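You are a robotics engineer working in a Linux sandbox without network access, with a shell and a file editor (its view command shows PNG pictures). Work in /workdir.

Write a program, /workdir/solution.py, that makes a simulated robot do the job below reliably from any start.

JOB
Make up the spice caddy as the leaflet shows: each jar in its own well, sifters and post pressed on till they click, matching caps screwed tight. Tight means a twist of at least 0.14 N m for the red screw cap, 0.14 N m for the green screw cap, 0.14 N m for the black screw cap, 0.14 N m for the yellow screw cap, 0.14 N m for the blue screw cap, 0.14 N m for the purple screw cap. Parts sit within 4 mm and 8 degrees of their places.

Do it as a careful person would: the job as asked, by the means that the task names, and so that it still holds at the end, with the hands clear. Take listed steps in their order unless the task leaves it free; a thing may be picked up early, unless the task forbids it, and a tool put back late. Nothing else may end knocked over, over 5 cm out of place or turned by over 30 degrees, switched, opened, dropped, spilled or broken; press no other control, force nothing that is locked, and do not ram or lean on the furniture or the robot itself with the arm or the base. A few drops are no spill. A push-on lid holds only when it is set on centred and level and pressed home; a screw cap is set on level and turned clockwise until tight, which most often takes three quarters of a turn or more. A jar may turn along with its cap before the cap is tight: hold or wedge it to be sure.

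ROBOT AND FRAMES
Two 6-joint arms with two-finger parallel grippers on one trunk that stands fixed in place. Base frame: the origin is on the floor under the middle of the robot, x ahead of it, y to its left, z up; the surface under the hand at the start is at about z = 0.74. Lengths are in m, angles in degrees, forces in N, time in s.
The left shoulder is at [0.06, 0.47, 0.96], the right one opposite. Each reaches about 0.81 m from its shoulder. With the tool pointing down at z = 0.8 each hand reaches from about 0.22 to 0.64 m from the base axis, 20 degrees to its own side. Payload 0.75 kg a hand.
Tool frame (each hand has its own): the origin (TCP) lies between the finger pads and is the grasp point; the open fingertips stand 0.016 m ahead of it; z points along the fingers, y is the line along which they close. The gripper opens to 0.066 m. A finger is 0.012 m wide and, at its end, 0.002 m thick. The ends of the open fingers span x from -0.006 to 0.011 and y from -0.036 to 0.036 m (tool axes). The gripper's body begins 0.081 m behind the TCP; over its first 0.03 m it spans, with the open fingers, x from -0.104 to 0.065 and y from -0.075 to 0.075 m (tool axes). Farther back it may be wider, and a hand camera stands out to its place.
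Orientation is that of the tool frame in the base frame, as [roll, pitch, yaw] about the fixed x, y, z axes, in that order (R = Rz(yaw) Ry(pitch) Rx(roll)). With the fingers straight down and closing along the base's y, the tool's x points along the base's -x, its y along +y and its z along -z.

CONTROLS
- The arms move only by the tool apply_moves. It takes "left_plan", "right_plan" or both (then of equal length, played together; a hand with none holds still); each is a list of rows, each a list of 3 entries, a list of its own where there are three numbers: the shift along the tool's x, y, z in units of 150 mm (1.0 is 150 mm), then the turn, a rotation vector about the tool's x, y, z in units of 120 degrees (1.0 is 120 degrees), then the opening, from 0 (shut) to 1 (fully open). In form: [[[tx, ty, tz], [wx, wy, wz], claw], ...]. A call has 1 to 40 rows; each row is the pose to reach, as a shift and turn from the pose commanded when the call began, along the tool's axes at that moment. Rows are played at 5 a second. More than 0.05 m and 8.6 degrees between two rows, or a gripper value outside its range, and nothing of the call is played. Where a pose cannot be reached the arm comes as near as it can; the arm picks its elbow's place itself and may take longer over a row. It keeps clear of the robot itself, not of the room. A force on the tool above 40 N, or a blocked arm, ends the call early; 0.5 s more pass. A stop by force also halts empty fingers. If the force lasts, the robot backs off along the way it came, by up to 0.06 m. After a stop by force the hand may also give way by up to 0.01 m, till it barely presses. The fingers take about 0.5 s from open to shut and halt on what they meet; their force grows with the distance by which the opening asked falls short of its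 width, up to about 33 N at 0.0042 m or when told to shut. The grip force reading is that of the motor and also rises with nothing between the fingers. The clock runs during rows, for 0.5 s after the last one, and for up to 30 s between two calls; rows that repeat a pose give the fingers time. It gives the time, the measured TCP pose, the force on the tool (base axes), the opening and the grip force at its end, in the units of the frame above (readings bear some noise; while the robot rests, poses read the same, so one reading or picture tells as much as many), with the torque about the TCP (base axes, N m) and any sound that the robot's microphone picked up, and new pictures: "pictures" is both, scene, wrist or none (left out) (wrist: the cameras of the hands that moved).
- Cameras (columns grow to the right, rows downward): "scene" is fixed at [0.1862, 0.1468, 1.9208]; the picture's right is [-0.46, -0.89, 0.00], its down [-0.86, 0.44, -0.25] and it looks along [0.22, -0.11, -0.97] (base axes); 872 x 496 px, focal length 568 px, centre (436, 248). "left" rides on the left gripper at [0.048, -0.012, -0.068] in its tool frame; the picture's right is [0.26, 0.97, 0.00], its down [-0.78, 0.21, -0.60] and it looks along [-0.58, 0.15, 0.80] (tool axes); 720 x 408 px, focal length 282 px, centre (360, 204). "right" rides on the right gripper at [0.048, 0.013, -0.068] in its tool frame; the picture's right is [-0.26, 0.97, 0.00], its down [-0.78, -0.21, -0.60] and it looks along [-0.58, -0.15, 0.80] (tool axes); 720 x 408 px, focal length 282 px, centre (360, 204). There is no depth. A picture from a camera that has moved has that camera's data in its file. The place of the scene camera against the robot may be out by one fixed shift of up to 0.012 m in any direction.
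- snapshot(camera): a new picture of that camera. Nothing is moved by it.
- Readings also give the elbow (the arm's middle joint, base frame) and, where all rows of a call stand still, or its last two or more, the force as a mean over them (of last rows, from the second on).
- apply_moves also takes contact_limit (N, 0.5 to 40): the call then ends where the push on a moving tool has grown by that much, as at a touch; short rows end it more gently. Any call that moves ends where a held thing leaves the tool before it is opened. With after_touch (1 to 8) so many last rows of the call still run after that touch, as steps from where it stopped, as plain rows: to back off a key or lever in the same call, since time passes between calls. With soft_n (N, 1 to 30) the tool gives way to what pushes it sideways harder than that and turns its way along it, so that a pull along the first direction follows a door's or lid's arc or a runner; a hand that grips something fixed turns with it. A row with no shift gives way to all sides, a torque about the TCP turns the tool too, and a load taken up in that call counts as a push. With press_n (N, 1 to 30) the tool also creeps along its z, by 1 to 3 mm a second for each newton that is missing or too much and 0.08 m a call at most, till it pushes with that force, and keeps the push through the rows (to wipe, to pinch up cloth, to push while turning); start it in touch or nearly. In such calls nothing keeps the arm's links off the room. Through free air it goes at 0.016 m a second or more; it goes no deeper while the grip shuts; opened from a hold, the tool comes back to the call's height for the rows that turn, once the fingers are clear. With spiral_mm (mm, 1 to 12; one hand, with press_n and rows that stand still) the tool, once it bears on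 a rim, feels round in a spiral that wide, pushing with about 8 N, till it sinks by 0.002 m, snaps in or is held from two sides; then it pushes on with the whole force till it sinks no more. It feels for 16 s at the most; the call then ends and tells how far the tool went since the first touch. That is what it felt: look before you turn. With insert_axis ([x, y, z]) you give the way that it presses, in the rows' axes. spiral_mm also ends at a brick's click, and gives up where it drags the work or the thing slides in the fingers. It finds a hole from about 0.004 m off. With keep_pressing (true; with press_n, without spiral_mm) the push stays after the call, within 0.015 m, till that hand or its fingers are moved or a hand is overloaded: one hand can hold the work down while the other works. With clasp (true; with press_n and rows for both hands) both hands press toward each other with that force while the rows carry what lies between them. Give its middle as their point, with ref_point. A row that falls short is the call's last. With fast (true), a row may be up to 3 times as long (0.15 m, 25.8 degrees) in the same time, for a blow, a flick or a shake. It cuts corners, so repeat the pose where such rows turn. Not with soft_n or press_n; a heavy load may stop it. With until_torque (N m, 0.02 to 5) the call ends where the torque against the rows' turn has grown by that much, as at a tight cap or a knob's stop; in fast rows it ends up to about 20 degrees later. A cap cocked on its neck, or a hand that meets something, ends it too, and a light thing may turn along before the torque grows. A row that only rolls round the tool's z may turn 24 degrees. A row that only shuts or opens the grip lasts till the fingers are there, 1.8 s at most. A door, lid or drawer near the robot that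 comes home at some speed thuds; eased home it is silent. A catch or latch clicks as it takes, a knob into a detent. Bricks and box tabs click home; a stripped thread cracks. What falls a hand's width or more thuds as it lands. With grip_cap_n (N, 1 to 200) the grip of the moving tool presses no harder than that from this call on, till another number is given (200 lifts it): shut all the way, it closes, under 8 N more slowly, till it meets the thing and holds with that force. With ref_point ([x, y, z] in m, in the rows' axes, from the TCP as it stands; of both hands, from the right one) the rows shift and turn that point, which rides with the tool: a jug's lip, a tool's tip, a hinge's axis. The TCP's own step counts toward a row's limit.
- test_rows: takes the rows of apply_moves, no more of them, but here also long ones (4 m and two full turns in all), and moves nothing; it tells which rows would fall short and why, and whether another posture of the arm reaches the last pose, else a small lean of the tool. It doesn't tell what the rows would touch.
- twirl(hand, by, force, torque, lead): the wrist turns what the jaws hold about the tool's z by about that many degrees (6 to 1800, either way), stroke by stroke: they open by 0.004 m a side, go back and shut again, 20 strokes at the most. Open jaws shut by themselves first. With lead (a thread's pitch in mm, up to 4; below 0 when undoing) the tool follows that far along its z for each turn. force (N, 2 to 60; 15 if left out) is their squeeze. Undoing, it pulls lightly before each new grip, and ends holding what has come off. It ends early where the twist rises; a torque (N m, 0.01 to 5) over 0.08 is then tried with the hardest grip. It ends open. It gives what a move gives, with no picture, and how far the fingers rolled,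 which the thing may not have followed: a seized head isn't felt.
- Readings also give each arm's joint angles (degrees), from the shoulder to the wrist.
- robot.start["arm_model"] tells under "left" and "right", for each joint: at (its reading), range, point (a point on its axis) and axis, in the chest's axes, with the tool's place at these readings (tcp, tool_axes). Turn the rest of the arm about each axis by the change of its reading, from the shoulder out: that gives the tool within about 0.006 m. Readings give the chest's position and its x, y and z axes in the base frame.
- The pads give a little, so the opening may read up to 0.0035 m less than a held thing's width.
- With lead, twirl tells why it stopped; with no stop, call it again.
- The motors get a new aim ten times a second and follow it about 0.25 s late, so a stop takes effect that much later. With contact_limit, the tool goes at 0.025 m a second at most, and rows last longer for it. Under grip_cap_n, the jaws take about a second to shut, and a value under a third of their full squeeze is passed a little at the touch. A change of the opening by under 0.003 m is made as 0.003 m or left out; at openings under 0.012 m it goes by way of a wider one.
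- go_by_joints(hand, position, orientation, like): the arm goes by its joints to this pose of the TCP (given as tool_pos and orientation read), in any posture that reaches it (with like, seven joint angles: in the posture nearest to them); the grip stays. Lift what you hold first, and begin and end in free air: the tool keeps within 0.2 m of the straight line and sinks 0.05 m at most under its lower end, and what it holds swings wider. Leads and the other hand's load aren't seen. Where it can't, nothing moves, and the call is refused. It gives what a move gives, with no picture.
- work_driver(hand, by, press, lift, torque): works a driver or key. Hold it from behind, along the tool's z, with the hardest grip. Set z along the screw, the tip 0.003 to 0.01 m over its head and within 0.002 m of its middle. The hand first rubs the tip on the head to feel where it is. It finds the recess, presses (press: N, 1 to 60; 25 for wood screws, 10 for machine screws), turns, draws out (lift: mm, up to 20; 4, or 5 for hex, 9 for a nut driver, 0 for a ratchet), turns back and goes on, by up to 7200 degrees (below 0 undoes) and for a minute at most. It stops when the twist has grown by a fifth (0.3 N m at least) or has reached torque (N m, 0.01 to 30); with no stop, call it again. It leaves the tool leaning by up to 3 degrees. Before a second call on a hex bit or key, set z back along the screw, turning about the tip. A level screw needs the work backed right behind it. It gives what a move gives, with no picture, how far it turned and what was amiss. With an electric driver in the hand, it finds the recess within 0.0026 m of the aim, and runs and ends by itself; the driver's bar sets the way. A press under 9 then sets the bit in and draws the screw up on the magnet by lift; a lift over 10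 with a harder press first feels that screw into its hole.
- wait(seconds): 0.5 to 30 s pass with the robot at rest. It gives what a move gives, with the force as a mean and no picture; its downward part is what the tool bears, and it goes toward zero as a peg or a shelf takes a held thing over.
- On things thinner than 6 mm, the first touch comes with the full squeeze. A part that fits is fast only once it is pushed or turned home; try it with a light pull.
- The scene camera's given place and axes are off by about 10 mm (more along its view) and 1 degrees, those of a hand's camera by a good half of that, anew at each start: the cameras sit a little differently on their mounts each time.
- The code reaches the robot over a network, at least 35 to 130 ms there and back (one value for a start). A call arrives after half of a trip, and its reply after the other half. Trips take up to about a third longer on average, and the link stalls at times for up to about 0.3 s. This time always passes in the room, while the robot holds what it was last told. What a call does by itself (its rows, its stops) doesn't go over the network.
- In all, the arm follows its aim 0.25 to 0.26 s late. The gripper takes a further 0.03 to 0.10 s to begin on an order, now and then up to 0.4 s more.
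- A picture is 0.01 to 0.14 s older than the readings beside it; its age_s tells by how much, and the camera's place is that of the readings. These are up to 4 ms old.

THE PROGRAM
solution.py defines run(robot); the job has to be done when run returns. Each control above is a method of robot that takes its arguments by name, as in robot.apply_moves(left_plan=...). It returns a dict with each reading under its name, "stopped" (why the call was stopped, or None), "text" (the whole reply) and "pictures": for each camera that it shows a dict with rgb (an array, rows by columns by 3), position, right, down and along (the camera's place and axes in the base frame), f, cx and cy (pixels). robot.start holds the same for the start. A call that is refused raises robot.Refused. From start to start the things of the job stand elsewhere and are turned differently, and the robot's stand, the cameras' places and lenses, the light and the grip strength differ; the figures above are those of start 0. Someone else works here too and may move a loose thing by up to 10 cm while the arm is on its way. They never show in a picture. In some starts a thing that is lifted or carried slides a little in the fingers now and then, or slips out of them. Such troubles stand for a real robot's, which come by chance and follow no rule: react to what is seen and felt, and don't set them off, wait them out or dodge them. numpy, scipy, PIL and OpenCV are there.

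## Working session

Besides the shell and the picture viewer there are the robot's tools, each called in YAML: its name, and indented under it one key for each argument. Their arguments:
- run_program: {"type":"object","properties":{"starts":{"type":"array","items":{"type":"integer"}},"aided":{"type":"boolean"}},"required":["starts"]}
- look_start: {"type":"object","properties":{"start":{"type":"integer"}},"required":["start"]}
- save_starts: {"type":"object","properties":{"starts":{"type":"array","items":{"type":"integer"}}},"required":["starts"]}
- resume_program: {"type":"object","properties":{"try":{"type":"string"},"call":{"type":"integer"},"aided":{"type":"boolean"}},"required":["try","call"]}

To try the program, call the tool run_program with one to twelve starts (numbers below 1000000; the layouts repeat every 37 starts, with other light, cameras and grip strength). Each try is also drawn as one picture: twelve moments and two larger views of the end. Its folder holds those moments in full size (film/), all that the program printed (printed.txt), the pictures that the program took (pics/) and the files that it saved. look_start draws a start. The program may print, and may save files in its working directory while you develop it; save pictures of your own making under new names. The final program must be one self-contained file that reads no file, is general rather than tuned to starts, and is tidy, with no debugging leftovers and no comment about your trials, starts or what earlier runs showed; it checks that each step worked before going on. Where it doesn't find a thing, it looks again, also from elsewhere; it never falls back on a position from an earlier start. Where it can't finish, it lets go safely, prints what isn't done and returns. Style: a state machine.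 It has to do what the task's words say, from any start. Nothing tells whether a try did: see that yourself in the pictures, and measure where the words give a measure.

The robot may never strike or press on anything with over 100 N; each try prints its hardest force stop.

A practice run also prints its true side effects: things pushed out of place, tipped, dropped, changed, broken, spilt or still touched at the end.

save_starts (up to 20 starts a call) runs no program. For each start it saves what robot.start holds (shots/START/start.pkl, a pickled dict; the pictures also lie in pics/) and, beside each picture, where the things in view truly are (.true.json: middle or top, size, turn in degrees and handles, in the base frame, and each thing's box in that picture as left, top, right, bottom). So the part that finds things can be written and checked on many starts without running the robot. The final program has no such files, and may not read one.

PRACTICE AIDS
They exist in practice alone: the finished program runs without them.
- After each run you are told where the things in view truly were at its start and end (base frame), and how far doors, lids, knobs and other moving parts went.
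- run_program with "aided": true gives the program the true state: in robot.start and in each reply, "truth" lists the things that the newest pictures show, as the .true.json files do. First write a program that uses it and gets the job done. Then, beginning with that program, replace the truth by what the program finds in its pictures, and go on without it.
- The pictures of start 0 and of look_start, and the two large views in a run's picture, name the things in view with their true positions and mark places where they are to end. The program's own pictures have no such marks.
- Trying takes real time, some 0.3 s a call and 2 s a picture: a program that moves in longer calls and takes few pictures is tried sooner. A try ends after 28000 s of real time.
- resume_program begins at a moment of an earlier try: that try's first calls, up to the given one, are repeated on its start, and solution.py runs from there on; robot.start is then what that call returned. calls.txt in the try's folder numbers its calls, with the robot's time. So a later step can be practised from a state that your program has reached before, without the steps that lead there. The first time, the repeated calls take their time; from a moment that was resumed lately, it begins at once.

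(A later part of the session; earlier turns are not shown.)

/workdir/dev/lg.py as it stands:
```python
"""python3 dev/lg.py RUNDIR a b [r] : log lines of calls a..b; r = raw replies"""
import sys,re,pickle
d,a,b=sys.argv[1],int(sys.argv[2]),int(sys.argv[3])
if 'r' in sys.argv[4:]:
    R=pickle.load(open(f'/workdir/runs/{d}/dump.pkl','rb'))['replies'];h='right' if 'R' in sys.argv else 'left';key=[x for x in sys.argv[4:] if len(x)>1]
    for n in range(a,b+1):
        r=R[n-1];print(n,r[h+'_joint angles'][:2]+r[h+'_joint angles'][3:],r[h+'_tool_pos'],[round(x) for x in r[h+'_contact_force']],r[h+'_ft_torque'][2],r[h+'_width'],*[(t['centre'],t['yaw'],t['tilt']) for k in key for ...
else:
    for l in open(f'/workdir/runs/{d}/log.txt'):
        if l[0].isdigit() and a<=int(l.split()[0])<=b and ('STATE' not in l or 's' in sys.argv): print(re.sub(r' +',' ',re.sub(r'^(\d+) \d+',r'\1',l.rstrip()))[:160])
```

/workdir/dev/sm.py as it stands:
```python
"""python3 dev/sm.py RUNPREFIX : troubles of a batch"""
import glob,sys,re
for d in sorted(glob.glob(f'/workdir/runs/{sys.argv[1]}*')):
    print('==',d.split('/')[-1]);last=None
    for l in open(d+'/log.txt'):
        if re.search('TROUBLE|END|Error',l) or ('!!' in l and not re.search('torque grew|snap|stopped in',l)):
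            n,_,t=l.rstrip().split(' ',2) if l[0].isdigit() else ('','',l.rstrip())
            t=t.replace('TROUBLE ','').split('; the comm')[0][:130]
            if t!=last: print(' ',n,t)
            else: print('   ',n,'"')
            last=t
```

run_program:
  starts: [400,401,402,403,404,405,406,407,408,409,410,411]

```text
start 400: the program ran to its end; ended at 2292 s after 1627 calls; force stops 0; side effects: none; picture: runs/032_start400/film.png
truly, at the start (base frame, m): spice caddy middle [0.528, 0.045, 0.769], turned -84.0 degrees; square paprika jar middle [0.32, 0.218, 0.792], turned 19.0 degrees; square thyme jar middle [0.313, 0.376, 0.802], turned -173.0 degrees; square pepper jar middle [0.287, 0.591, 0.762], turned -79.0 degrees; square mustard jar middle [0.505, 0.472, 0.802], turned -72.0 degrees; square salt jar middle [0.409, 0.414, 0.802], turned 17.0 degrees; square onion jar middle [0.54, 0.227, 0.792], turned 171.0 degrees; sifter middle [0.569, -0.13, 0.746], turned 100.0 degrees; red screw cap middle [0.643, -0.444, 0.753], turned 1.0 degrees; sifter middle [0.357, -0.13, 0.746], turned -142.0 degrees; green screw cap middle [0.348, -0.048, 0.753], turned 122.0 degrees; sifter middle [0.317, -0.259, 0.756], turned -86.0 degrees; black screw cap middle [0.503, -0.452, 0.753], turned 43.0 degrees; sifter middle [0.43, -0.434, 0.746], turned 0.0 degrees; yellow screw cap middle [0.496, -0.369, 0.763], turned -90.0 degrees; sifter middle [0.495, -0.281, 0.756], turned -8.0 degrees
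truly, at the end (base frame, m): spice caddy middle [0.417, 0.145, 0.769], turned -84.0 degrees; square paprika jar middle [0.363, 0.22, 0.802], turned 3.0 degrees; square thyme jar middle [0.371, 0.14, 0.802], turned 93.0 degrees; square pepper jar middle [0.379, 0.06, 0.802], turned 3.0 degrees; square mustard jar middle [0.455, 0.229, 0.802], turned -177.0 degrees; square salt jar middle [0.463, 0.149, 0.802], turned -87.0 degrees; square onion jar middle [0.471, 0.07, 0.802], turned 93.0 degrees; red screw cap middle [0.363, 0.22, 0.847], turned -102.0 degrees; green screw cap middle [0.371, 0.14, 0.847], turned -27.0 degrees; black screw cap middle [0.379, 0.06, 0.847], turned -65.0 degrees; yellow screw cap middle [0.455, 0.229, 0.847], turned -177.0 degrees; blue screw cap middle [0.463, 0.149, 0.847], turned -103.0 degrees; purple screw cap middle [0.471, 0.07, 0.847], turned -178.0 degrees; carrying post middle [0.417, 0.145, 0.847], turned 41.0 degrees; slate board middle [0.46, 0.415, 0.745], turned -79.0 degrees; tea light middle [0.4, -0.617, 0.748], turned -90.0 degrees
The spice caddy is made up.

start 401: the program ran to its end; ended at 2141 s after 1498 calls; force stops 0; side effects: none; picture: runs/032_start401/film.png
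truly, at the start (base frame, m): spice caddy middle [0.478, 0.042, 0.769], turned -85.0 degrees; square paprika jar middle [0.278, 0.229, 0.792], turned 156.0 degrees; square thyme jar middle [0.31, 0.446, 0.802], turned 45.0 degrees; square pepper jar middle [0.298, 0.592, 0.762], turned 6.0 degrees; square mustard jar middle [0.476, 0.447, 0.802], turned -82.0 degrees; square salt jar middle [0.554, 0.324, 0.802], turned 10.0 degrees; square onion jar middle [0.475, 0.591, 0.762], turned -64.0 degrees; sifter middle [0.377, -0.126, 0.746], turned -3.0 degrees; red screw cap middle [0.476, -0.296, 0.763], turned 119.0 degrees; sifter middle [0.32, -0.3, 0.756], turned -110.0 degrees; green screw cap middle [0.456, -0.137, 0.753], turned 65.0 degrees; sifter middle [0.271, -0.125, 0.746], turned -121.0 degrees; black screw cap middle [0.338, -0.453, 0.753], turned -80.0 degrees; sifter middle [0.298, -0.04, 0.746], turned -34.0 degrees; yellow screw cap middle [0.446, -0.369, 0.763], turned -90.0 degrees; sifter middle [0.558, -0.129, 0.746], turned -4.0 degrees
truly, at the end (base frame, m): spice caddy middle [0.398, 0.128, 0.769], turned -87.0 degrees; square paprika jar middle [0.348, 0.206, 0.802], turned -90.0 degrees; square thyme jar middle [0.352, 0.126, 0.802], turned 0.0 degrees; square pepper jar middle [0.356, 0.046, 0.802], turned -90.0 degrees; square mustard jar middle [0.44, 0.21, 0.802], turned -180.0 degrees; square salt jar middle [0.444, 0.131, 0.802], turned 0.0 degrees; square onion jar middle [0.448, 0.051, 0.802], turned 0.0 degrees; red screw cap middle [0.348, 0.206, 0.847], turned 16.0 degrees; green screw cap middle [0.352, 0.126, 0.847], turned -60.0 degrees; black screw cap middle [0.356, 0.046, 0.847], turned -102.0 degrees; yellow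 screw cap middle [0.44, 0.21, 0.847], turned -180.0 degrees; blue screw cap middle [0.444, 0.131, 0.847], turned 121.0 degrees; purple screw cap middle [0.448, 0.051, 0.847], turned -32.0 degrees; carrying post middle [0.398, 0.128, 0.847], turned -72.0 degrees; slate board middle [0.422, 0.399, 0.745], turned -89.0 degrees; tea light middle [0.35, -0.617, 0.748], turned -90.0 degrees
The spice caddy is made up.

start 402: the program ran to its end; ended at 2001 s after 1387 calls; force stops 0; side effects: none; picture: runs/032_start402/film.png
truly, at the start (base frame, m): spice caddy middle [0.459, 0.052, 0.769], turned -93.0 degrees; square paprika jar middle [0.514, 0.36, 0.802], turned 133.0 degrees; square thyme jar middle [0.463, 0.218, 0.779], turned 92.0 degrees; square pepper jar middle [0.308, 0.402, 0.802], turned -86.0 degrees; square mustard jar middle [0.452, 0.46, 0.802], turned -80.0 degrees; square salt jar middle [0.36, 0.491, 0.802], turned -124.0 degrees; square onion jar middle [0.534, 0.443, 0.802], turned 32.0 degrees; sifter middle [0.582, -0.134, 0.746], turned -6.0 degrees; red screw cap middle [0.49, -0.463, 0.753], turned 129.0 degrees; sifter middle [0.384, -0.462, 0.746], turned 179.0 degrees; green screw cap middle [0.335, -0.14, 0.753], turned -107.0 degrees; sifter middle [0.284, -0.494, 0.746], turned 93.0 degrees; black screw cap middle [0.534, -0.335, 0.763], turned 106.0 degrees; sifter middle [0.304, -0.225, 0.756], turned 10.0 degrees; yellow screw cap middle [0.446, -0.369, 0.763], turned -90.0 degrees; sifter middle [0.422, -0.128, 0.746], turned 56.0 degrees
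truly, at the end (base frame, m): spice caddy middle [0.393, 0.119, 0.769], turned -93.0 degrees; square paprika jar middle [0.352, 0.201, 0.802], turned 84.0 degrees; square thyme jar middle [0.347, 0.121, 0.802], turned -96.0 degrees; square pepper jar middle [0.343, 0.041, 0.802], turned 175.0 degrees; square mustard jar middle [0.443, 0.196, 0.802], turned 174.0 degrees; square salt jar middle [0.439, 0.116, 0.802], turned 175.0 degrees; square onion jar middle [0.435, 0.036, 0.802], turned -5.0 degrees; red screw cap middle [0.352, 0.201, 0.847], turned 10.0 degrees; green screw cap middle [0.347, 0.121, 0.847], turned 23.0 degrees; black screw cap middle [0.343, 0.041, 0.847], turned -37.0 degrees; yellow screw cap middle [0.443, 0.196, 0.847], turned 55.0 degrees; blue screw cap middle [0.439, 0.116, 0.847], turned -151.0 degrees; purple screw cap middle [0.435, 0.036, 0.847], turned -35.0 degrees; carrying post middle [0.393, 0.119, 0.847], turned -64.0 degrees; slate board middle [0.4, 0.409, 0.745], turned -87.0 degrees; tea light middle [0.35, -0.617, 0.748], turned -90.0 degrees
The spice caddy is made up.

start 403: the program ran to its end; ended at 2938 s after 2008 calls; force stops 0; side effects: none; picture: runs/032_start403/film.png
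truly, at the start (base frame, m): spice caddy middle [0.529, 0.056, 0.769], turned -80.0 degrees; square paprika jar middle [0.358, 0.365, 0.802], turned 9.0 degrees; square thyme jar middle [0.47, 0.641, 0.762], turned -98.0 degrees; square pepper jar middle [0.361, 0.613, 0.792], turned 154.0 degrees; square mustard jar middle [0.532, 0.476, 0.802], turned -96.0 degrees; square salt jar middle [0.467, 0.235, 0.762], turned 10.0 degrees; square onion jar middle [0.31, 0.226, 0.792], turned -171.0 degrees; sifter middle [0.327, 0.147, 0.746], turned -49.0 degrees; red screw cap middle [0.599, -0.383, 0.753], turned 38.0 degrees; sifter middle [0.303, -0.24, 0.756], turned -120.0 degrees; green screw cap middle [0.342, -0.131, 0.763], turned 121.0 degrees; sifter middle [0.436, -0.319, 0.756], turned 58.0 degrees; black screw cap middle [0.679, -0.323, 0.753], turned -179.0 degrees; sifter middle [0.524, -0.409, 0.746], turned 151.0 degrees; yellow screw cap middle [0.498, -0.315, 0.763], turned -89.0 degrees; sifter middle [0.293, 0.022, 0.746], turned 80.0 degrees
truly, at the end (base frame, m): spice caddy middle [0.423, 0.154, 0.769], turned -82.0 degrees; square paprika jar middle [0.366, 0.226, 0.802], turned -84.0 degrees; square thyme jar middle [0.377, 0.147, 0.802], turned 6.0 degrees; square pepper jar middle [0.389, 0.068, 0.802], turned 96.0 degrees; square mustard jar middle [0.457, 0.24, 0.802], turned -172.0 degrees; square salt jar middle [0.468, 0.16, 0.802], turned -174.0 degrees; square onion jar middle [0.48, 0.081, 0.802], turned -174.0 degrees; red screw cap middle [0.366, 0.226, 0.847], turned -54.0 degrees; green screw cap middle [0.377, 0.147, 0.847], turned 20.0 degrees; black screw cap middle [0.389, 0.068, 0.847], turned 38.0 degrees; yellow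 screw cap middle [0.498, -0.315, 0.763], turned -89.0 degrees; blue screw cap middle [0.468, 0.16, 0.847], turned 20.0 degrees; purple screw cap middle [0.48, 0.081, 0.847], turned 67.0 degrees; carrying post middle [0.423, 0.154, 0.847], turned -108.0 degrees; tea light middle [0.4, -0.567, 0.748], turned -90.0 degrees; slate board middle [0.468, 0.443, 0.745], turned -103.0 degrees
Not done: the mustard sifter (the mustard sifter is nowhere to be seen)
Not done: the mustard cap (an earlier step is open)

start 404: the program ran to its end; ended at 2044 s after 1469 calls; force stops 0; side effects: none; picture: runs/032_start404/film.png
truly, at the start (base frame, m): spice caddy middle [0.445, 0.097, 0.769], turned -89.0 degrees; square paprika jar middle [0.615, 0.596, 0.762], turned 132.0 degrees; square thyme jar middle [0.301, 0.167, 0.792], turned 95.0 degrees; square pepper jar middle [0.509, 0.438, 0.802], turned -38.0 degrees; square mustard jar middle [0.44, 0.518, 0.802], turned -76.0 degrees; square salt jar middle [0.318, 0.5, 0.802], turned 76.0 degrees; square onion jar middle [0.415, 0.645, 0.762], turned -145.0 degrees; sifter middle [0.408, -0.083, 0.746], turned -175.0 degrees; red screw cap middle [0.508, -0.39, 0.753], turned -151.0 degrees; sifter middle [0.355, -0.293, 0.756], turned 175.0 degrees; green screw cap middle [0.593, -0.166, 0.758], turned -93.0 degrees; sifter middle [0.404, -0.421, 0.746], turned 59.0 degrees; black screw cap middle [0.333, -0.382, 0.753], turned 75.0 degrees; sifter middle [0.472, -0.169, 0.756], turned -91.0 degrees; yellow screw cap middle [0.446, -0.319, 0.763], turned -90.0 degrees; sifter middle [0.341, -0.167, 0.756], turned -78.0 degrees
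truly, at the end (base frame, m): spice caddy middle [0.434, 0.164, 0.769], turned -91.0 degrees; square paprika jar middle [0.389, 0.245, 0.802], turned -94.0 degrees; square thyme jar middle [0.388, 0.165, 0.802], turned 86.0 degrees; square pepper jar middle [0.386, 0.085, 0.802], turned -94.0 degrees; square mustard jar middle [0.481, 0.243, 0.802], turned 176.0 degrees; square salt jar middle [0.48, 0.163, 0.802], turned 86.0 degrees; square onion jar middle [0.478, 0.083, 0.802], turned 86.0 degrees; red screw cap middle [0.389, 0.245, 0.847], turned 85.0 degrees; green screw cap middle [0.388, 0.165, 0.847], turned 131.0 degrees; black screw cap middle [0.386, 0.085, 0.847], turned -155.0 degrees; yellow screw cap middle [0.481, 0.243, 0.847], turned 178.0 degrees; blue screw cap middle [0.48, 0.163, 0.847], turned 131.0 degrees; purple screw cap middle [0.478, 0.083, 0.847], turned -33.0 degrees; carrying post middle [0.434, 0.164, 0.847], turned 3.0 degrees; slate board middle [0.391, 0.464, 0.745], turned -83.0 degrees; tea light middle [0.35, -0.567, 0.748], turned -90.0 degrees
The spice caddy is made up.

start 405: the program ran to its end; ended at 2266 s after 1562 calls; force stops 0; side effects: none; picture: runs/032_start405/film.png
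truly, at the start (base frame, m): spice caddy middle [0.505, 0.092, 0.769], turned -90.0 degrees; square paprika jar middle [0.399, 0.313, 0.802], turned -85.0 degrees; square thyme jar middle [0.593, 0.523, 0.802], turned 62.0 degrees; square pepper jar middle [0.384, 0.612, 0.762], turned -16.0 degrees; square mustard jar middle [0.515, 0.464, 0.802], turned -87.0 degrees; square salt jar middle [0.622, 0.265, 0.792], turned -38.0 degrees; square onion jar middle [0.552, 0.3, 0.802], turned -87.0 degrees; sifter middle [0.44, -0.08, 0.746], turned -11.0 degrees; red screw cap middle [0.398, -0.34, 0.763], turned 41.0 degrees; sifter middle [0.595, -0.215, 0.756], turned -75.0 degrees; green screw cap middle [0.332, -0.044, 0.753], turned 35.0 degrees; sifter middle [0.313, -0.298, 0.756], turned 103.0 degrees; black screw cap middle [0.484, -0.398, 0.753], turned 164.0 degrees; sifter middle [0.343, -0.149, 0.756], turned 66.0 degrees; sifter middle [0.3, -0.23, 0.756], turned -159.0 degrees; blue screw cap middle [0.521, -0.153, 0.763], turned 54.0 degrees
truly, at the end (base frame, m): spice caddy middle [0.428, 0.142, 0.769], turned -91.0 degrees; square paprika jar middle [0.384, 0.223, 0.802], turned 176.0 degrees; square thyme jar middle [0.382, 0.143, 0.802], turned 86.0 degrees; square pepper jar middle [0.381, 0.063, 0.802], turned -94.0 degrees; square mustard jar middle [0.476, 0.221, 0.802], turned 176.0 degrees; square salt jar middle [0.474, 0.141, 0.802], turned 86.0 degrees; square onion jar middle [0.472, 0.061, 0.802], turned -93.0 degrees; red screw cap middle [0.384, 0.223, 0.847], turned -64.0 degrees; green screw cap middle [0.382, 0.143, 0.847], turned -126.0 degrees; black screw cap middle [0.381, 0.063, 0.847], turned -110.0 degrees; yellow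 screw cap middle [0.476, 0.221, 0.847], turned 43.0 degrees; blue screw cap middle [0.474, 0.141, 0.847], turned 156.0 degrees; purple screw cap middle [0.472, 0.061, 0.847], turned 162.0 degrees; carrying post middle [0.428, 0.142, 0.847], turned 129.0 degrees; tea light middle [0.4, -0.567, 0.748], turned -90.0 degrees; slate board middle [0.457, 0.42, 0.745], turned -94.0 degrees
The spice caddy is made up.

start 406: the program ran to its end; ended at 2399 s after 1686 calls; force stops 0; side effects: none; picture: runs/032_start406/film.png
truly, at the start (base frame, m): spice caddy middle [0.514, 0.099, 0.769], turned -99.0 degrees; square paprika jar middle [0.322, 0.148, 0.792], turned -42.0 degrees; square thyme jar middle [0.476, 0.257, 0.786], turned -7.0 degrees; square pepper jar middle [0.531, 0.257, 0.784], turned 159.0 degrees; square mustard jar middle [0.494, 0.474, 0.802], turned -81.0 degrees; square salt jar middle [0.455, 0.374, 0.802], turned -36.0 degrees; square onion jar middle [0.289, 0.609, 0.762], turned -71.0 degrees; sifter middle [0.595, -0.079, 0.746], turned 73.0 degrees; red screw cap middle [0.36, -0.191, 0.763], turned 113.0 degrees; sifter middle [0.301, -0.078, 0.746], turned 48.0 degrees; green screw cap middle [0.332, -0.403, 0.753], turned -47.0 degrees; sifter middle [0.417, -0.363, 0.754], turned 151.0 degrees; black screw cap middle [0.634, -0.233, 0.759], turned -83.0 degrees; sifter middle [0.354, 0.039, 0.746], turned 133.0 degrees; yellow screw cap middle [0.496, -0.319, 0.763], turned -90.0 degrees; sifter middle [0.743, -0.353, 0.746], turned -57.0 degrees
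truly, at the end (base frame, m): spice caddy middle [0.435, 0.152, 0.769], turned -99.0 degrees; square paprika jar middle [0.402, 0.238, 0.802], turned 168.0 degrees; square thyme jar middle [0.39, 0.159, 0.802], turned -102.0 degrees; square pepper jar middle [0.377, 0.08, 0.802], turned -102.0 degrees; square mustard jar middle [0.493, 0.223, 0.802], turned -101.0 degrees; square salt jar middle [0.481, 0.144, 0.802], turned -12.0 degrees; square onion jar middle [0.468, 0.065, 0.802], turned -11.0 degrees; red screw cap middle [0.402, 0.238, 0.847], turned 64.0 degrees; green screw cap middle [0.39, 0.159, 0.847], turned 135.0 degrees; black screw cap middle [0.377, 0.08, 0.847], turned -161.0 degrees; yellow screw cap middle [0.493, 0.223, 0.847], turned 93.0 degrees; blue screw cap middle [0.481, 0.144, 0.847], turned 35.0 degrees; purple screw cap middle [0.468, 0.065, 0.847], turned -148.0 degrees; carrying post middle [0.435, 0.152, 0.847], turned -123.0 degrees; slate board middle [0.441, 0.424, 0.745], turned -88.0 degrees; tea light middle [0.4, -0.567, 0.748], turned -90.0 degrees
The spice caddy is made up.

start 407: the program ran to its end; ended at 2097 s after 1507 calls; force stops 0; side effects: none; picture: runs/032_start407/film.png
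truly, at the start (base frame, m): spice caddy middle [0.503, 0.112, 0.769], turned -90.0 degrees; square paprika jar middle [0.363, 0.625, 0.762], turned 84.0 degrees; square thyme jar middle [0.312, 0.464, 0.802], turned 17.0 degrees; square pepper jar middle [0.442, 0.569, 0.792], turned 6.0 degrees; square mustard jar middle [0.488, 0.479, 0.802], turned -80.0 degrees; square salt jar middle [0.441, 0.376, 0.802], turned -108.0 degrees; square onion jar middle [0.318, 0.257, 0.792], turned -70.0 degrees; sifter middle [0.325, -0.055, 0.746], turned 95.0 degrees; red screw cap middle [0.542, -0.257, 0.763], turned 178.0 degrees; sifter middle [0.297, 0.061, 0.746], turned -105.0 degrees; green screw cap middle [0.434, -0.387, 0.753], turned -63.0 degrees; sifter middle [0.336, -0.4, 0.746], turned -151.0 degrees; black screw cap middle [0.552, -0.416, 0.753], turned -33.0 degrees; sifter middle [0.713, -0.25, 0.746], turned -161.0 degrees; yellow screw cap middle [0.496, -0.319, 0.763], turned -90.0 degrees; sifter middle [0.316, -0.163, 0.756], turned -152.0 degrees
truly, at the end (base frame, m): spice caddy middle [0.427, 0.165, 0.769], turned -90.0 degrees; square paprika jar middle [0.381, 0.245, 0.802], turned 87.0 degrees; square thyme jar middle [0.381, 0.165, 0.802], turned -93.0 degrees; square pepper jar middle [0.382, 0.085, 0.802], turned -93.0 degrees; square mustard jar middle [0.473, 0.245, 0.802], turned 177.0 degrees; square salt jar middle [0.473, 0.165, 0.802], turned -3.0 degrees; square onion jar middle [0.474, 0.085, 0.802], turned -2.0 degrees; red screw cap middle [0.381, 0.245, 0.847], turned 69.0 degrees; green screw cap middle [0.381, 0.165, 0.847], turned 133.0 degrees; black screw cap middle [0.382, 0.085, 0.847], turned -138.0 degrees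; yellow screw cap middle [0.473, 0.245, 0.847], turned 179.0 degrees; blue screw cap middle [0.473, 0.165, 0.847], turned 0.0 degrees; purple screw cap middle [0.474, 0.085, 0.847], turned 147.0 degrees; carrying post middle [0.427, 0.165, 0.847], turned -100.0 degrees; slate board middle [0.436, 0.428, 0.745], turned -87.0 degrees; tea light middle [0.4, -0.567, 0.748], turned -90.0 degrees
The spice caddy is made up.

start 408: the program ran to its end; ended at 2115 s after 1480 calls; force stops 0; side effects: none; picture: runs/032_start408/film.png
truly, at the start (base frame, m): spice caddy middle [0.534, 0.07, 0.769], turned -85.0 degrees; square paprika jar middle [0.703, 0.449, 0.762], turned 24.0 degrees; square thyme jar middle [0.457, 0.517, 0.802], turned 174.0 degrees; square pepper jar middle [0.368, 0.186, 0.762], turned 70.0 degrees; square mustard jar middle [0.515, 0.462, 0.802], turned -72.0 degrees; square salt jar middle [0.597, 0.257, 0.762], turned -43.0 degrees; square onion jar middle [0.341, 0.338, 0.802], turned -144.0 degrees; sifter middle [0.331, -0.114, 0.746], turned -101.0 degrees; red screw cap middle [0.655, -0.389, 0.753], turned 20.0 degrees; sifter middle [0.567, -0.117, 0.746], turned -116.0 degrees; green screw cap middle [0.315, -0.292, 0.763], turned -16.0 degrees; sifter middle [0.301, -0.387, 0.756], turned 175.0 degrees; black screw cap middle [0.653, -0.317, 0.753], turned 171.0 degrees; sifter middle [0.351, -0.502, 0.746], turned 45.0 degrees; yellow screw cap middle [0.496, -0.369, 0.763], turned -90.0 degrees; sifter middle [0.492, -0.211, 0.756], turned -67.0 degrees
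truly, at the end (base frame, m): spice caddy middle [0.388, 0.123, 0.769], turned -85.0 degrees; square paprika jar middle [0.335, 0.198, 0.802], turned 93.0 degrees; square thyme jar middle [0.342, 0.119, 0.802], turned -177.0 degrees; square pepper jar middle [0.35, 0.039, 0.802], turned 3.0 degrees; square mustard jar middle [0.426, 0.207, 0.802], turned 3.0 degrees; square salt jar middle [0.434, 0.127, 0.802], turned 3.0 degrees; square onion jar middle [0.442, 0.048, 0.802], turned -177.0 degrees; red screw cap middle [0.335, 0.198, 0.847], turned -89.0 degrees; green screw cap middle [0.342, 0.119, 0.847], turned 32.0 degrees; black screw cap middle [0.35, 0.039, 0.847], turned 93.0 degrees; yellow screw cap middle [0.426, 0.207, 0.847], turned 167.0 degrees; blue screw cap middle [0.434, 0.127, 0.847], turned 79.0 degrees; purple screw cap middle [0.442, 0.048, 0.847], turned 6.0 degrees; carrying post middle [0.388, 0.123, 0.847], turned -75.0 degrees; slate board middle [0.471, 0.404, 0.745], turned -79.0 degrees; tea light middle [0.4, -0.617, 0.748], turned -90.0 degrees
The spice caddy is made up.

start 409: the program ran to its end; ended at 2153 s after 1564 calls; force stops 0; side effects: none; picture: runs/032_start409/film.png
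truly, at the start (base frame, m): spice caddy middle [0.531, 0.095, 0.769], turned -94.0 degrees; square paprika jar middle [0.699, 0.424, 0.762], turned -109.0 degrees; square thyme jar middle [0.461, 0.624, 0.762], turned -48.0 degrees; square pepper jar middle [0.377, 0.474, 0.802], turned -45.0 degrees; square mustard jar middle [0.518, 0.472, 0.802], turned -94.0 degrees; square salt jar middle [0.552, 0.246, 0.786], turned 161.0 degrees; square onion jar middle [0.329, 0.259, 0.792], turned -66.0 degrees; sifter middle [0.573, -0.242, 0.756], turned 159.0 degrees; red screw cap middle [0.393, -0.32, 0.763], turned 6.0 degrees; sifter middle [0.302, 0.162, 0.746], turned 94.0 degrees; green screw cap middle [0.357, -0.05, 0.753], turned 63.0 degrees; sifter middle [0.458, -0.409, 0.746], turned 17.0 degrees; black screw cap middle [0.654, -0.355, 0.753], turned 20.0 degrees; sifter middle [0.344, -0.22, 0.756], turned 88.0 degrees; yellow screw cap middle [0.496, -0.319, 0.763], turned -90.0 degrees; sifter middle [0.574, -0.412, 0.746], turned 151.0 degrees
truly, at the end (base frame, m): spice caddy middle [0.433, 0.168, 0.769], turned -94.0 degrees; square paprika jar middle [0.393, 0.252, 0.802], turned 173.0 degrees; square thyme jar middle [0.387, 0.172, 0.802], turned -7.0 degrees; square pepper jar middle [0.381, 0.092, 0.802], turned -97.0 degrees; square mustard jar middle [0.485, 0.245, 0.802], turned 173.0 degrees; square salt jar middle [0.479, 0.165, 0.802], turned 84.0 degrees; square onion jar middle [0.473, 0.085, 0.802], turned -6.0 degrees; red screw cap middle [0.393, 0.252, 0.847], turned -93.0 degrees; green screw cap middle [0.387, 0.172, 0.847], turned -99.0 degrees; black screw cap middle [0.381, 0.092, 0.847], turned -113.0 degrees; yellow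 screw cap middle [0.485, 0.245, 0.847], turned 174.0 degrees; blue screw cap middle [0.479, 0.165, 0.847], turned 129.0 degrees; purple screw cap middle [0.473, 0.085, 0.847], turned 33.0 degrees; carrying post middle [0.433, 0.168, 0.847], turned 69.0 degrees; tea light middle [0.4, -0.567, 0.748], turned -90.0 degrees; slate board middle [0.455, 0.435, 0.745], turned -101.0 degrees
The spice caddy is made up.

start 410: the program ran to its end; ended at 2056 s after 1524 calls; force stops 0; side effects: none; picture: runs/032_start410/film.png
truly, at the start (base frame, m): spice caddy middle [0.53, 0.083, 0.769], turned -85.0 degrees; square paprika jar middle [0.376, 0.625, 0.762], turned 2.0 degrees; square thyme jar middle [0.518, 0.286, 0.792], turned 90.0 degrees; square pepper jar middle [0.352, 0.427, 0.802], turned 50.0 degrees; square mustard jar middle [0.51, 0.495, 0.802], turned -81.0 degrees; square salt jar middle [0.417, 0.359, 0.802], turned 78.0 degrees; square onion jar middle [0.474, 0.556, 0.802], turned -92.0 degrees; sifter middle [0.412, -0.247, 0.756], turned 132.0 degrees; red screw cap middle [0.66, -0.307, 0.753], turned 96.0 degrees; sifter middle [0.332, -0.266, 0.756], turned 139.0 degrees; green screw cap middle [0.327, 0.027, 0.753], turned 86.0 degrees; sifter middle [0.57, -0.139, 0.756], turned -103.0 degrees; black screw cap middle [0.633, -0.377, 0.753], turned -50.0 degrees; sifter middle [0.351, -0.402, 0.746], turned -138.0 degrees; yellow screw cap middle [0.496, -0.319, 0.763], turned -90.0 degrees; sifter middle [0.55, -0.21, 0.756], turned 50.0 degrees
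truly, at the end (base frame, m): spice caddy middle [0.444, 0.177, 0.769], turned -90.0 degrees; square paprika jar middle [0.399, 0.257, 0.802], turned 177.0 degrees; square thyme jar middle [0.398, 0.177, 0.802], turned 87.0 degrees; square pepper jar middle [0.398, 0.097, 0.802], turned -3.0 degrees; square mustard jar middle [0.491, 0.257, 0.802], turned 178.0 degrees; square salt jar middle [0.49, 0.176, 0.802], turned -3.0 degrees; square onion jar middle [0.49, 0.096, 0.802], turned -3.0 degrees; red screw cap middle [0.399, 0.257, 0.847], turned -18.0 degrees; green screw cap middle [0.398, 0.177, 0.847], turned -18.0 degrees; black screw cap middle [0.398, 0.097, 0.847], turned 132.0 degrees; yellow screw cap middle [0.491, 0.257, 0.847], turned 162.0 degrees; blue screw cap middle [0.49, 0.176, 0.847], turned 12.0 degrees; purple screw cap middle [0.49, 0.096, 0.847], turned -123.0 degrees; carrying post middle [0.444, 0.177, 0.847], turned -25.0 degrees; tea light middle [0.4, -0.567, 0.748], turned -90.0 degrees; slate board middle [0.456, 0.445, 0.745], turned -88.0 degrees
The spice caddy is made up.

start 411: the program ran to its end; ended at 2081 s after 1505 calls; force stops 0; side effects: none; picture: runs/032_start411/film.png
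truly, at the start (base frame, m): spice caddy middle [0.549, 0.044, 0.769], turned -93.0 degrees; square paprika jar middle [0.639, 0.229, 0.792], turned -17.0 degrees; square thyme jar middle [0.487, 0.591, 0.762], turned -63.0 degrees; square pepper jar middle [0.649, 0.485, 0.802], turned -86.0 degrees; square mustard jar middle [0.573, 0.44, 0.802], turned -80.0 degrees; square salt jar middle [0.382, 0.302, 0.802], turned -22.0 degrees; square onion jar middle [0.507, 0.225, 0.792], turned 41.0 degrees; sifter middle [0.356, 0.084, 0.746], turned -95.0 degrees; red screw cap middle [0.549, -0.312, 0.763], turned 112.0 degrees; sifter middle [0.466, -0.147, 0.746], turned -150.0 degrees; green screw cap middle [0.394, -0.084, 0.753], turned -31.0 degrees; sifter middle [0.486, -0.217, 0.756], turned -126.0 degrees; black screw cap middle [0.446, -0.46, 0.753], turned -156.0 degrees; sifter middle [0.667, -0.411, 0.753], turned 158.0 degrees; yellow screw cap middle [0.544, -0.391, 0.763], turned -86.0 degrees; sifter middle [0.388, -0.363, 0.756], turned -16.0 degrees
truly, at the end (base frame, m): spice caddy middle [0.397, 0.134, 0.769], turned -89.0 degrees; square paprika jar middle [0.351, 0.213, 0.802], turned -2.0 degrees; square thyme jar middle [0.351, 0.133, 0.802], turned -2.0 degrees; square pepper jar middle [0.352, 0.053, 0.802], turned 178.0 degrees; square mustard jar middle [0.443, 0.214, 0.802], turned 178.0 degrees; square salt jar middle [0.443, 0.134, 0.802], turned -92.0 degrees; square onion jar middle [0.444, 0.054, 0.802], turned -2.0 degrees; red screw cap middle [0.351, 0.213, 0.847], turned -32.0 degrees; green screw cap middle [0.351, 0.133, 0.847], turned 177.0 degrees; black screw cap middle [0.352, 0.053, 0.847], turned 152.0 degrees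; yellow screw cap middle [0.443, 0.214, 0.847], turned 117.0 degrees; blue screw cap middle [0.443, 0.134, 0.847], turned -32.0 degrees; purple screw cap middle [0.444, 0.054, 0.847], turned 165.0 degrees; carrying post middle [0.397, 0.134, 0.847], turned -5.0 degrees; bamboo board middle [0.497, -0.317, 0.745], turned -86.0 degrees; tea light middle [0.45, -0.617, 0.748], turned -90.0 degrees
The spice caddy is made up.
```

```bash
cd /workdir; grep -h "BAD\|{" dry_c.txt dry_d.txt | cut -c1-300; pgrep -fa dry.py; python3 dev/sm.py 032
```

```text
701 BAD 36 61s (0.24, 0.69) moved paprika jar {'paprika jar: no way to take the pa': 9} [('paprika jar', [0.552, -0.351, 0.762], 90, np.float64(0.748), 0)]
== 032_start400
  1414 pepper cap the pepper cap is not to be seen on its jar
  1627 END real 2590 cpu 199 rss 297
== 032_start401
  1498 END real 2471 cpu 179 rss 211
== 032_start402
  1387 END real 2216 cpu 148 rss 212
== 032_start403
  319 pepper jar stopped in row 4 (left hand): the held thing left the tool
  673 mustard sifter stopped in row 7 (left hand): the held thing left the tool
  953 mustard sifter the mustard sifter is nowhere to be seen
    1230 "
  2008 END real 2969 cpu 202 rss 332
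== 032_start404
  1469 END real 2312 cpu 166 rss 278
== 032_start405
  1428 post the post is not where it was
  1478 post stopped in row 5 (left hand): the held thing left the tool
  1562 END real 2539 cpu 154 rss 342
== 032_start406
  223 salt jar stopped in row 5 (left hand): the held thing left the tool
  1686 END real 2728 cpu 200 rss 216
== 032_start407
  1507 END real 2387 cpu 148 rss 212
== 032_start408
  1480 END real 2336 cpu 159 rss 214
== 032_start409
  789 thyme sifter the thyme sifter is not where it was
  1564 END real 2429 cpu 180 rss 217
== 032_start410
  1524 END real 2318 cpu 163 rss 325
== 032_start411
  1505 END real 2299 cpu 152 rss 226
```

```bash
cd /workdir; ls; d=$(ls -d */032_start403 032_start403 2>/dev/null | head -1); echo $d; ls $d; python3 dev/lg.py 032_start403 650 720 s | cut -c1-220
```

```text
build.py
dev
dry_a.txt
dry_b.txt
dry_c.txt
dry_d.txt
pics
runs
shots
solution.py
src
src_bak_023
src_bak_024
src_bak_025
src_bak_028
src_bak_029
src_bak_031
start0
v
runs/032_start403
calls.txt
dump.pkl
film
film.png
log.txt
pics
printed.txt
solution.py
651 creep 9.9/1.8 2.9/1.9 -0.0/1.7 [-2. -7. 6.]
656 update mustard sifter p1.0/1.0 o0.72/34 w1 [ 0.2872 -0.0406 0.7456] t0.2 #141 moved [-0.3 0.2 -0.4]
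656 STATE choose mustard sifter right
656 STATE plan mustard sifter right
656 plans mustard sifter [(0.0, 'left', 0, True)]
656 STATE approach mustard sifter left
661 update mustard sifter p2.0/2.0 o0.79/71 w2 [ 0.2873 -0.0403 0.7458] t0.3 #142 moved [0.1 0.3 0.2]
662 STATE take mustard sifter left
665 creep 11.8/1.4 1.5/3.1 0.6/1.0 [ 1. -2. 1.]
666 grip 0.0365
667 STATE deliver mustard sifter left
668 hold mustard sifter p1.0/1.0 o0.77/25 w1 [ 0.2874 -0.0398 0.7685] t0.4 #143 slid [-0.6 0.2 -0.3 0.6 -0.1 0.5] 0.0365
668 STATE insert mustard sifter left
672 update mustard jar p0.0/0.0 o0.48/28 w0 [0.4573 0.2387 0.8039] t0.6 #145 moved [ 0.4 -1.6 1.7]
673 !! None stopped in row 7 (left hand): the held thing left the tool; the commanded pose is now the measured one
673 TROUBLE mustard sifter stopped in row 7 (left hand): the held thing left the tool; the commanded pose is now the measured one
673 STATE recover mustard sifter left
677 STATE choose mustard sifter left
677 STATE search mustard sifter left
```

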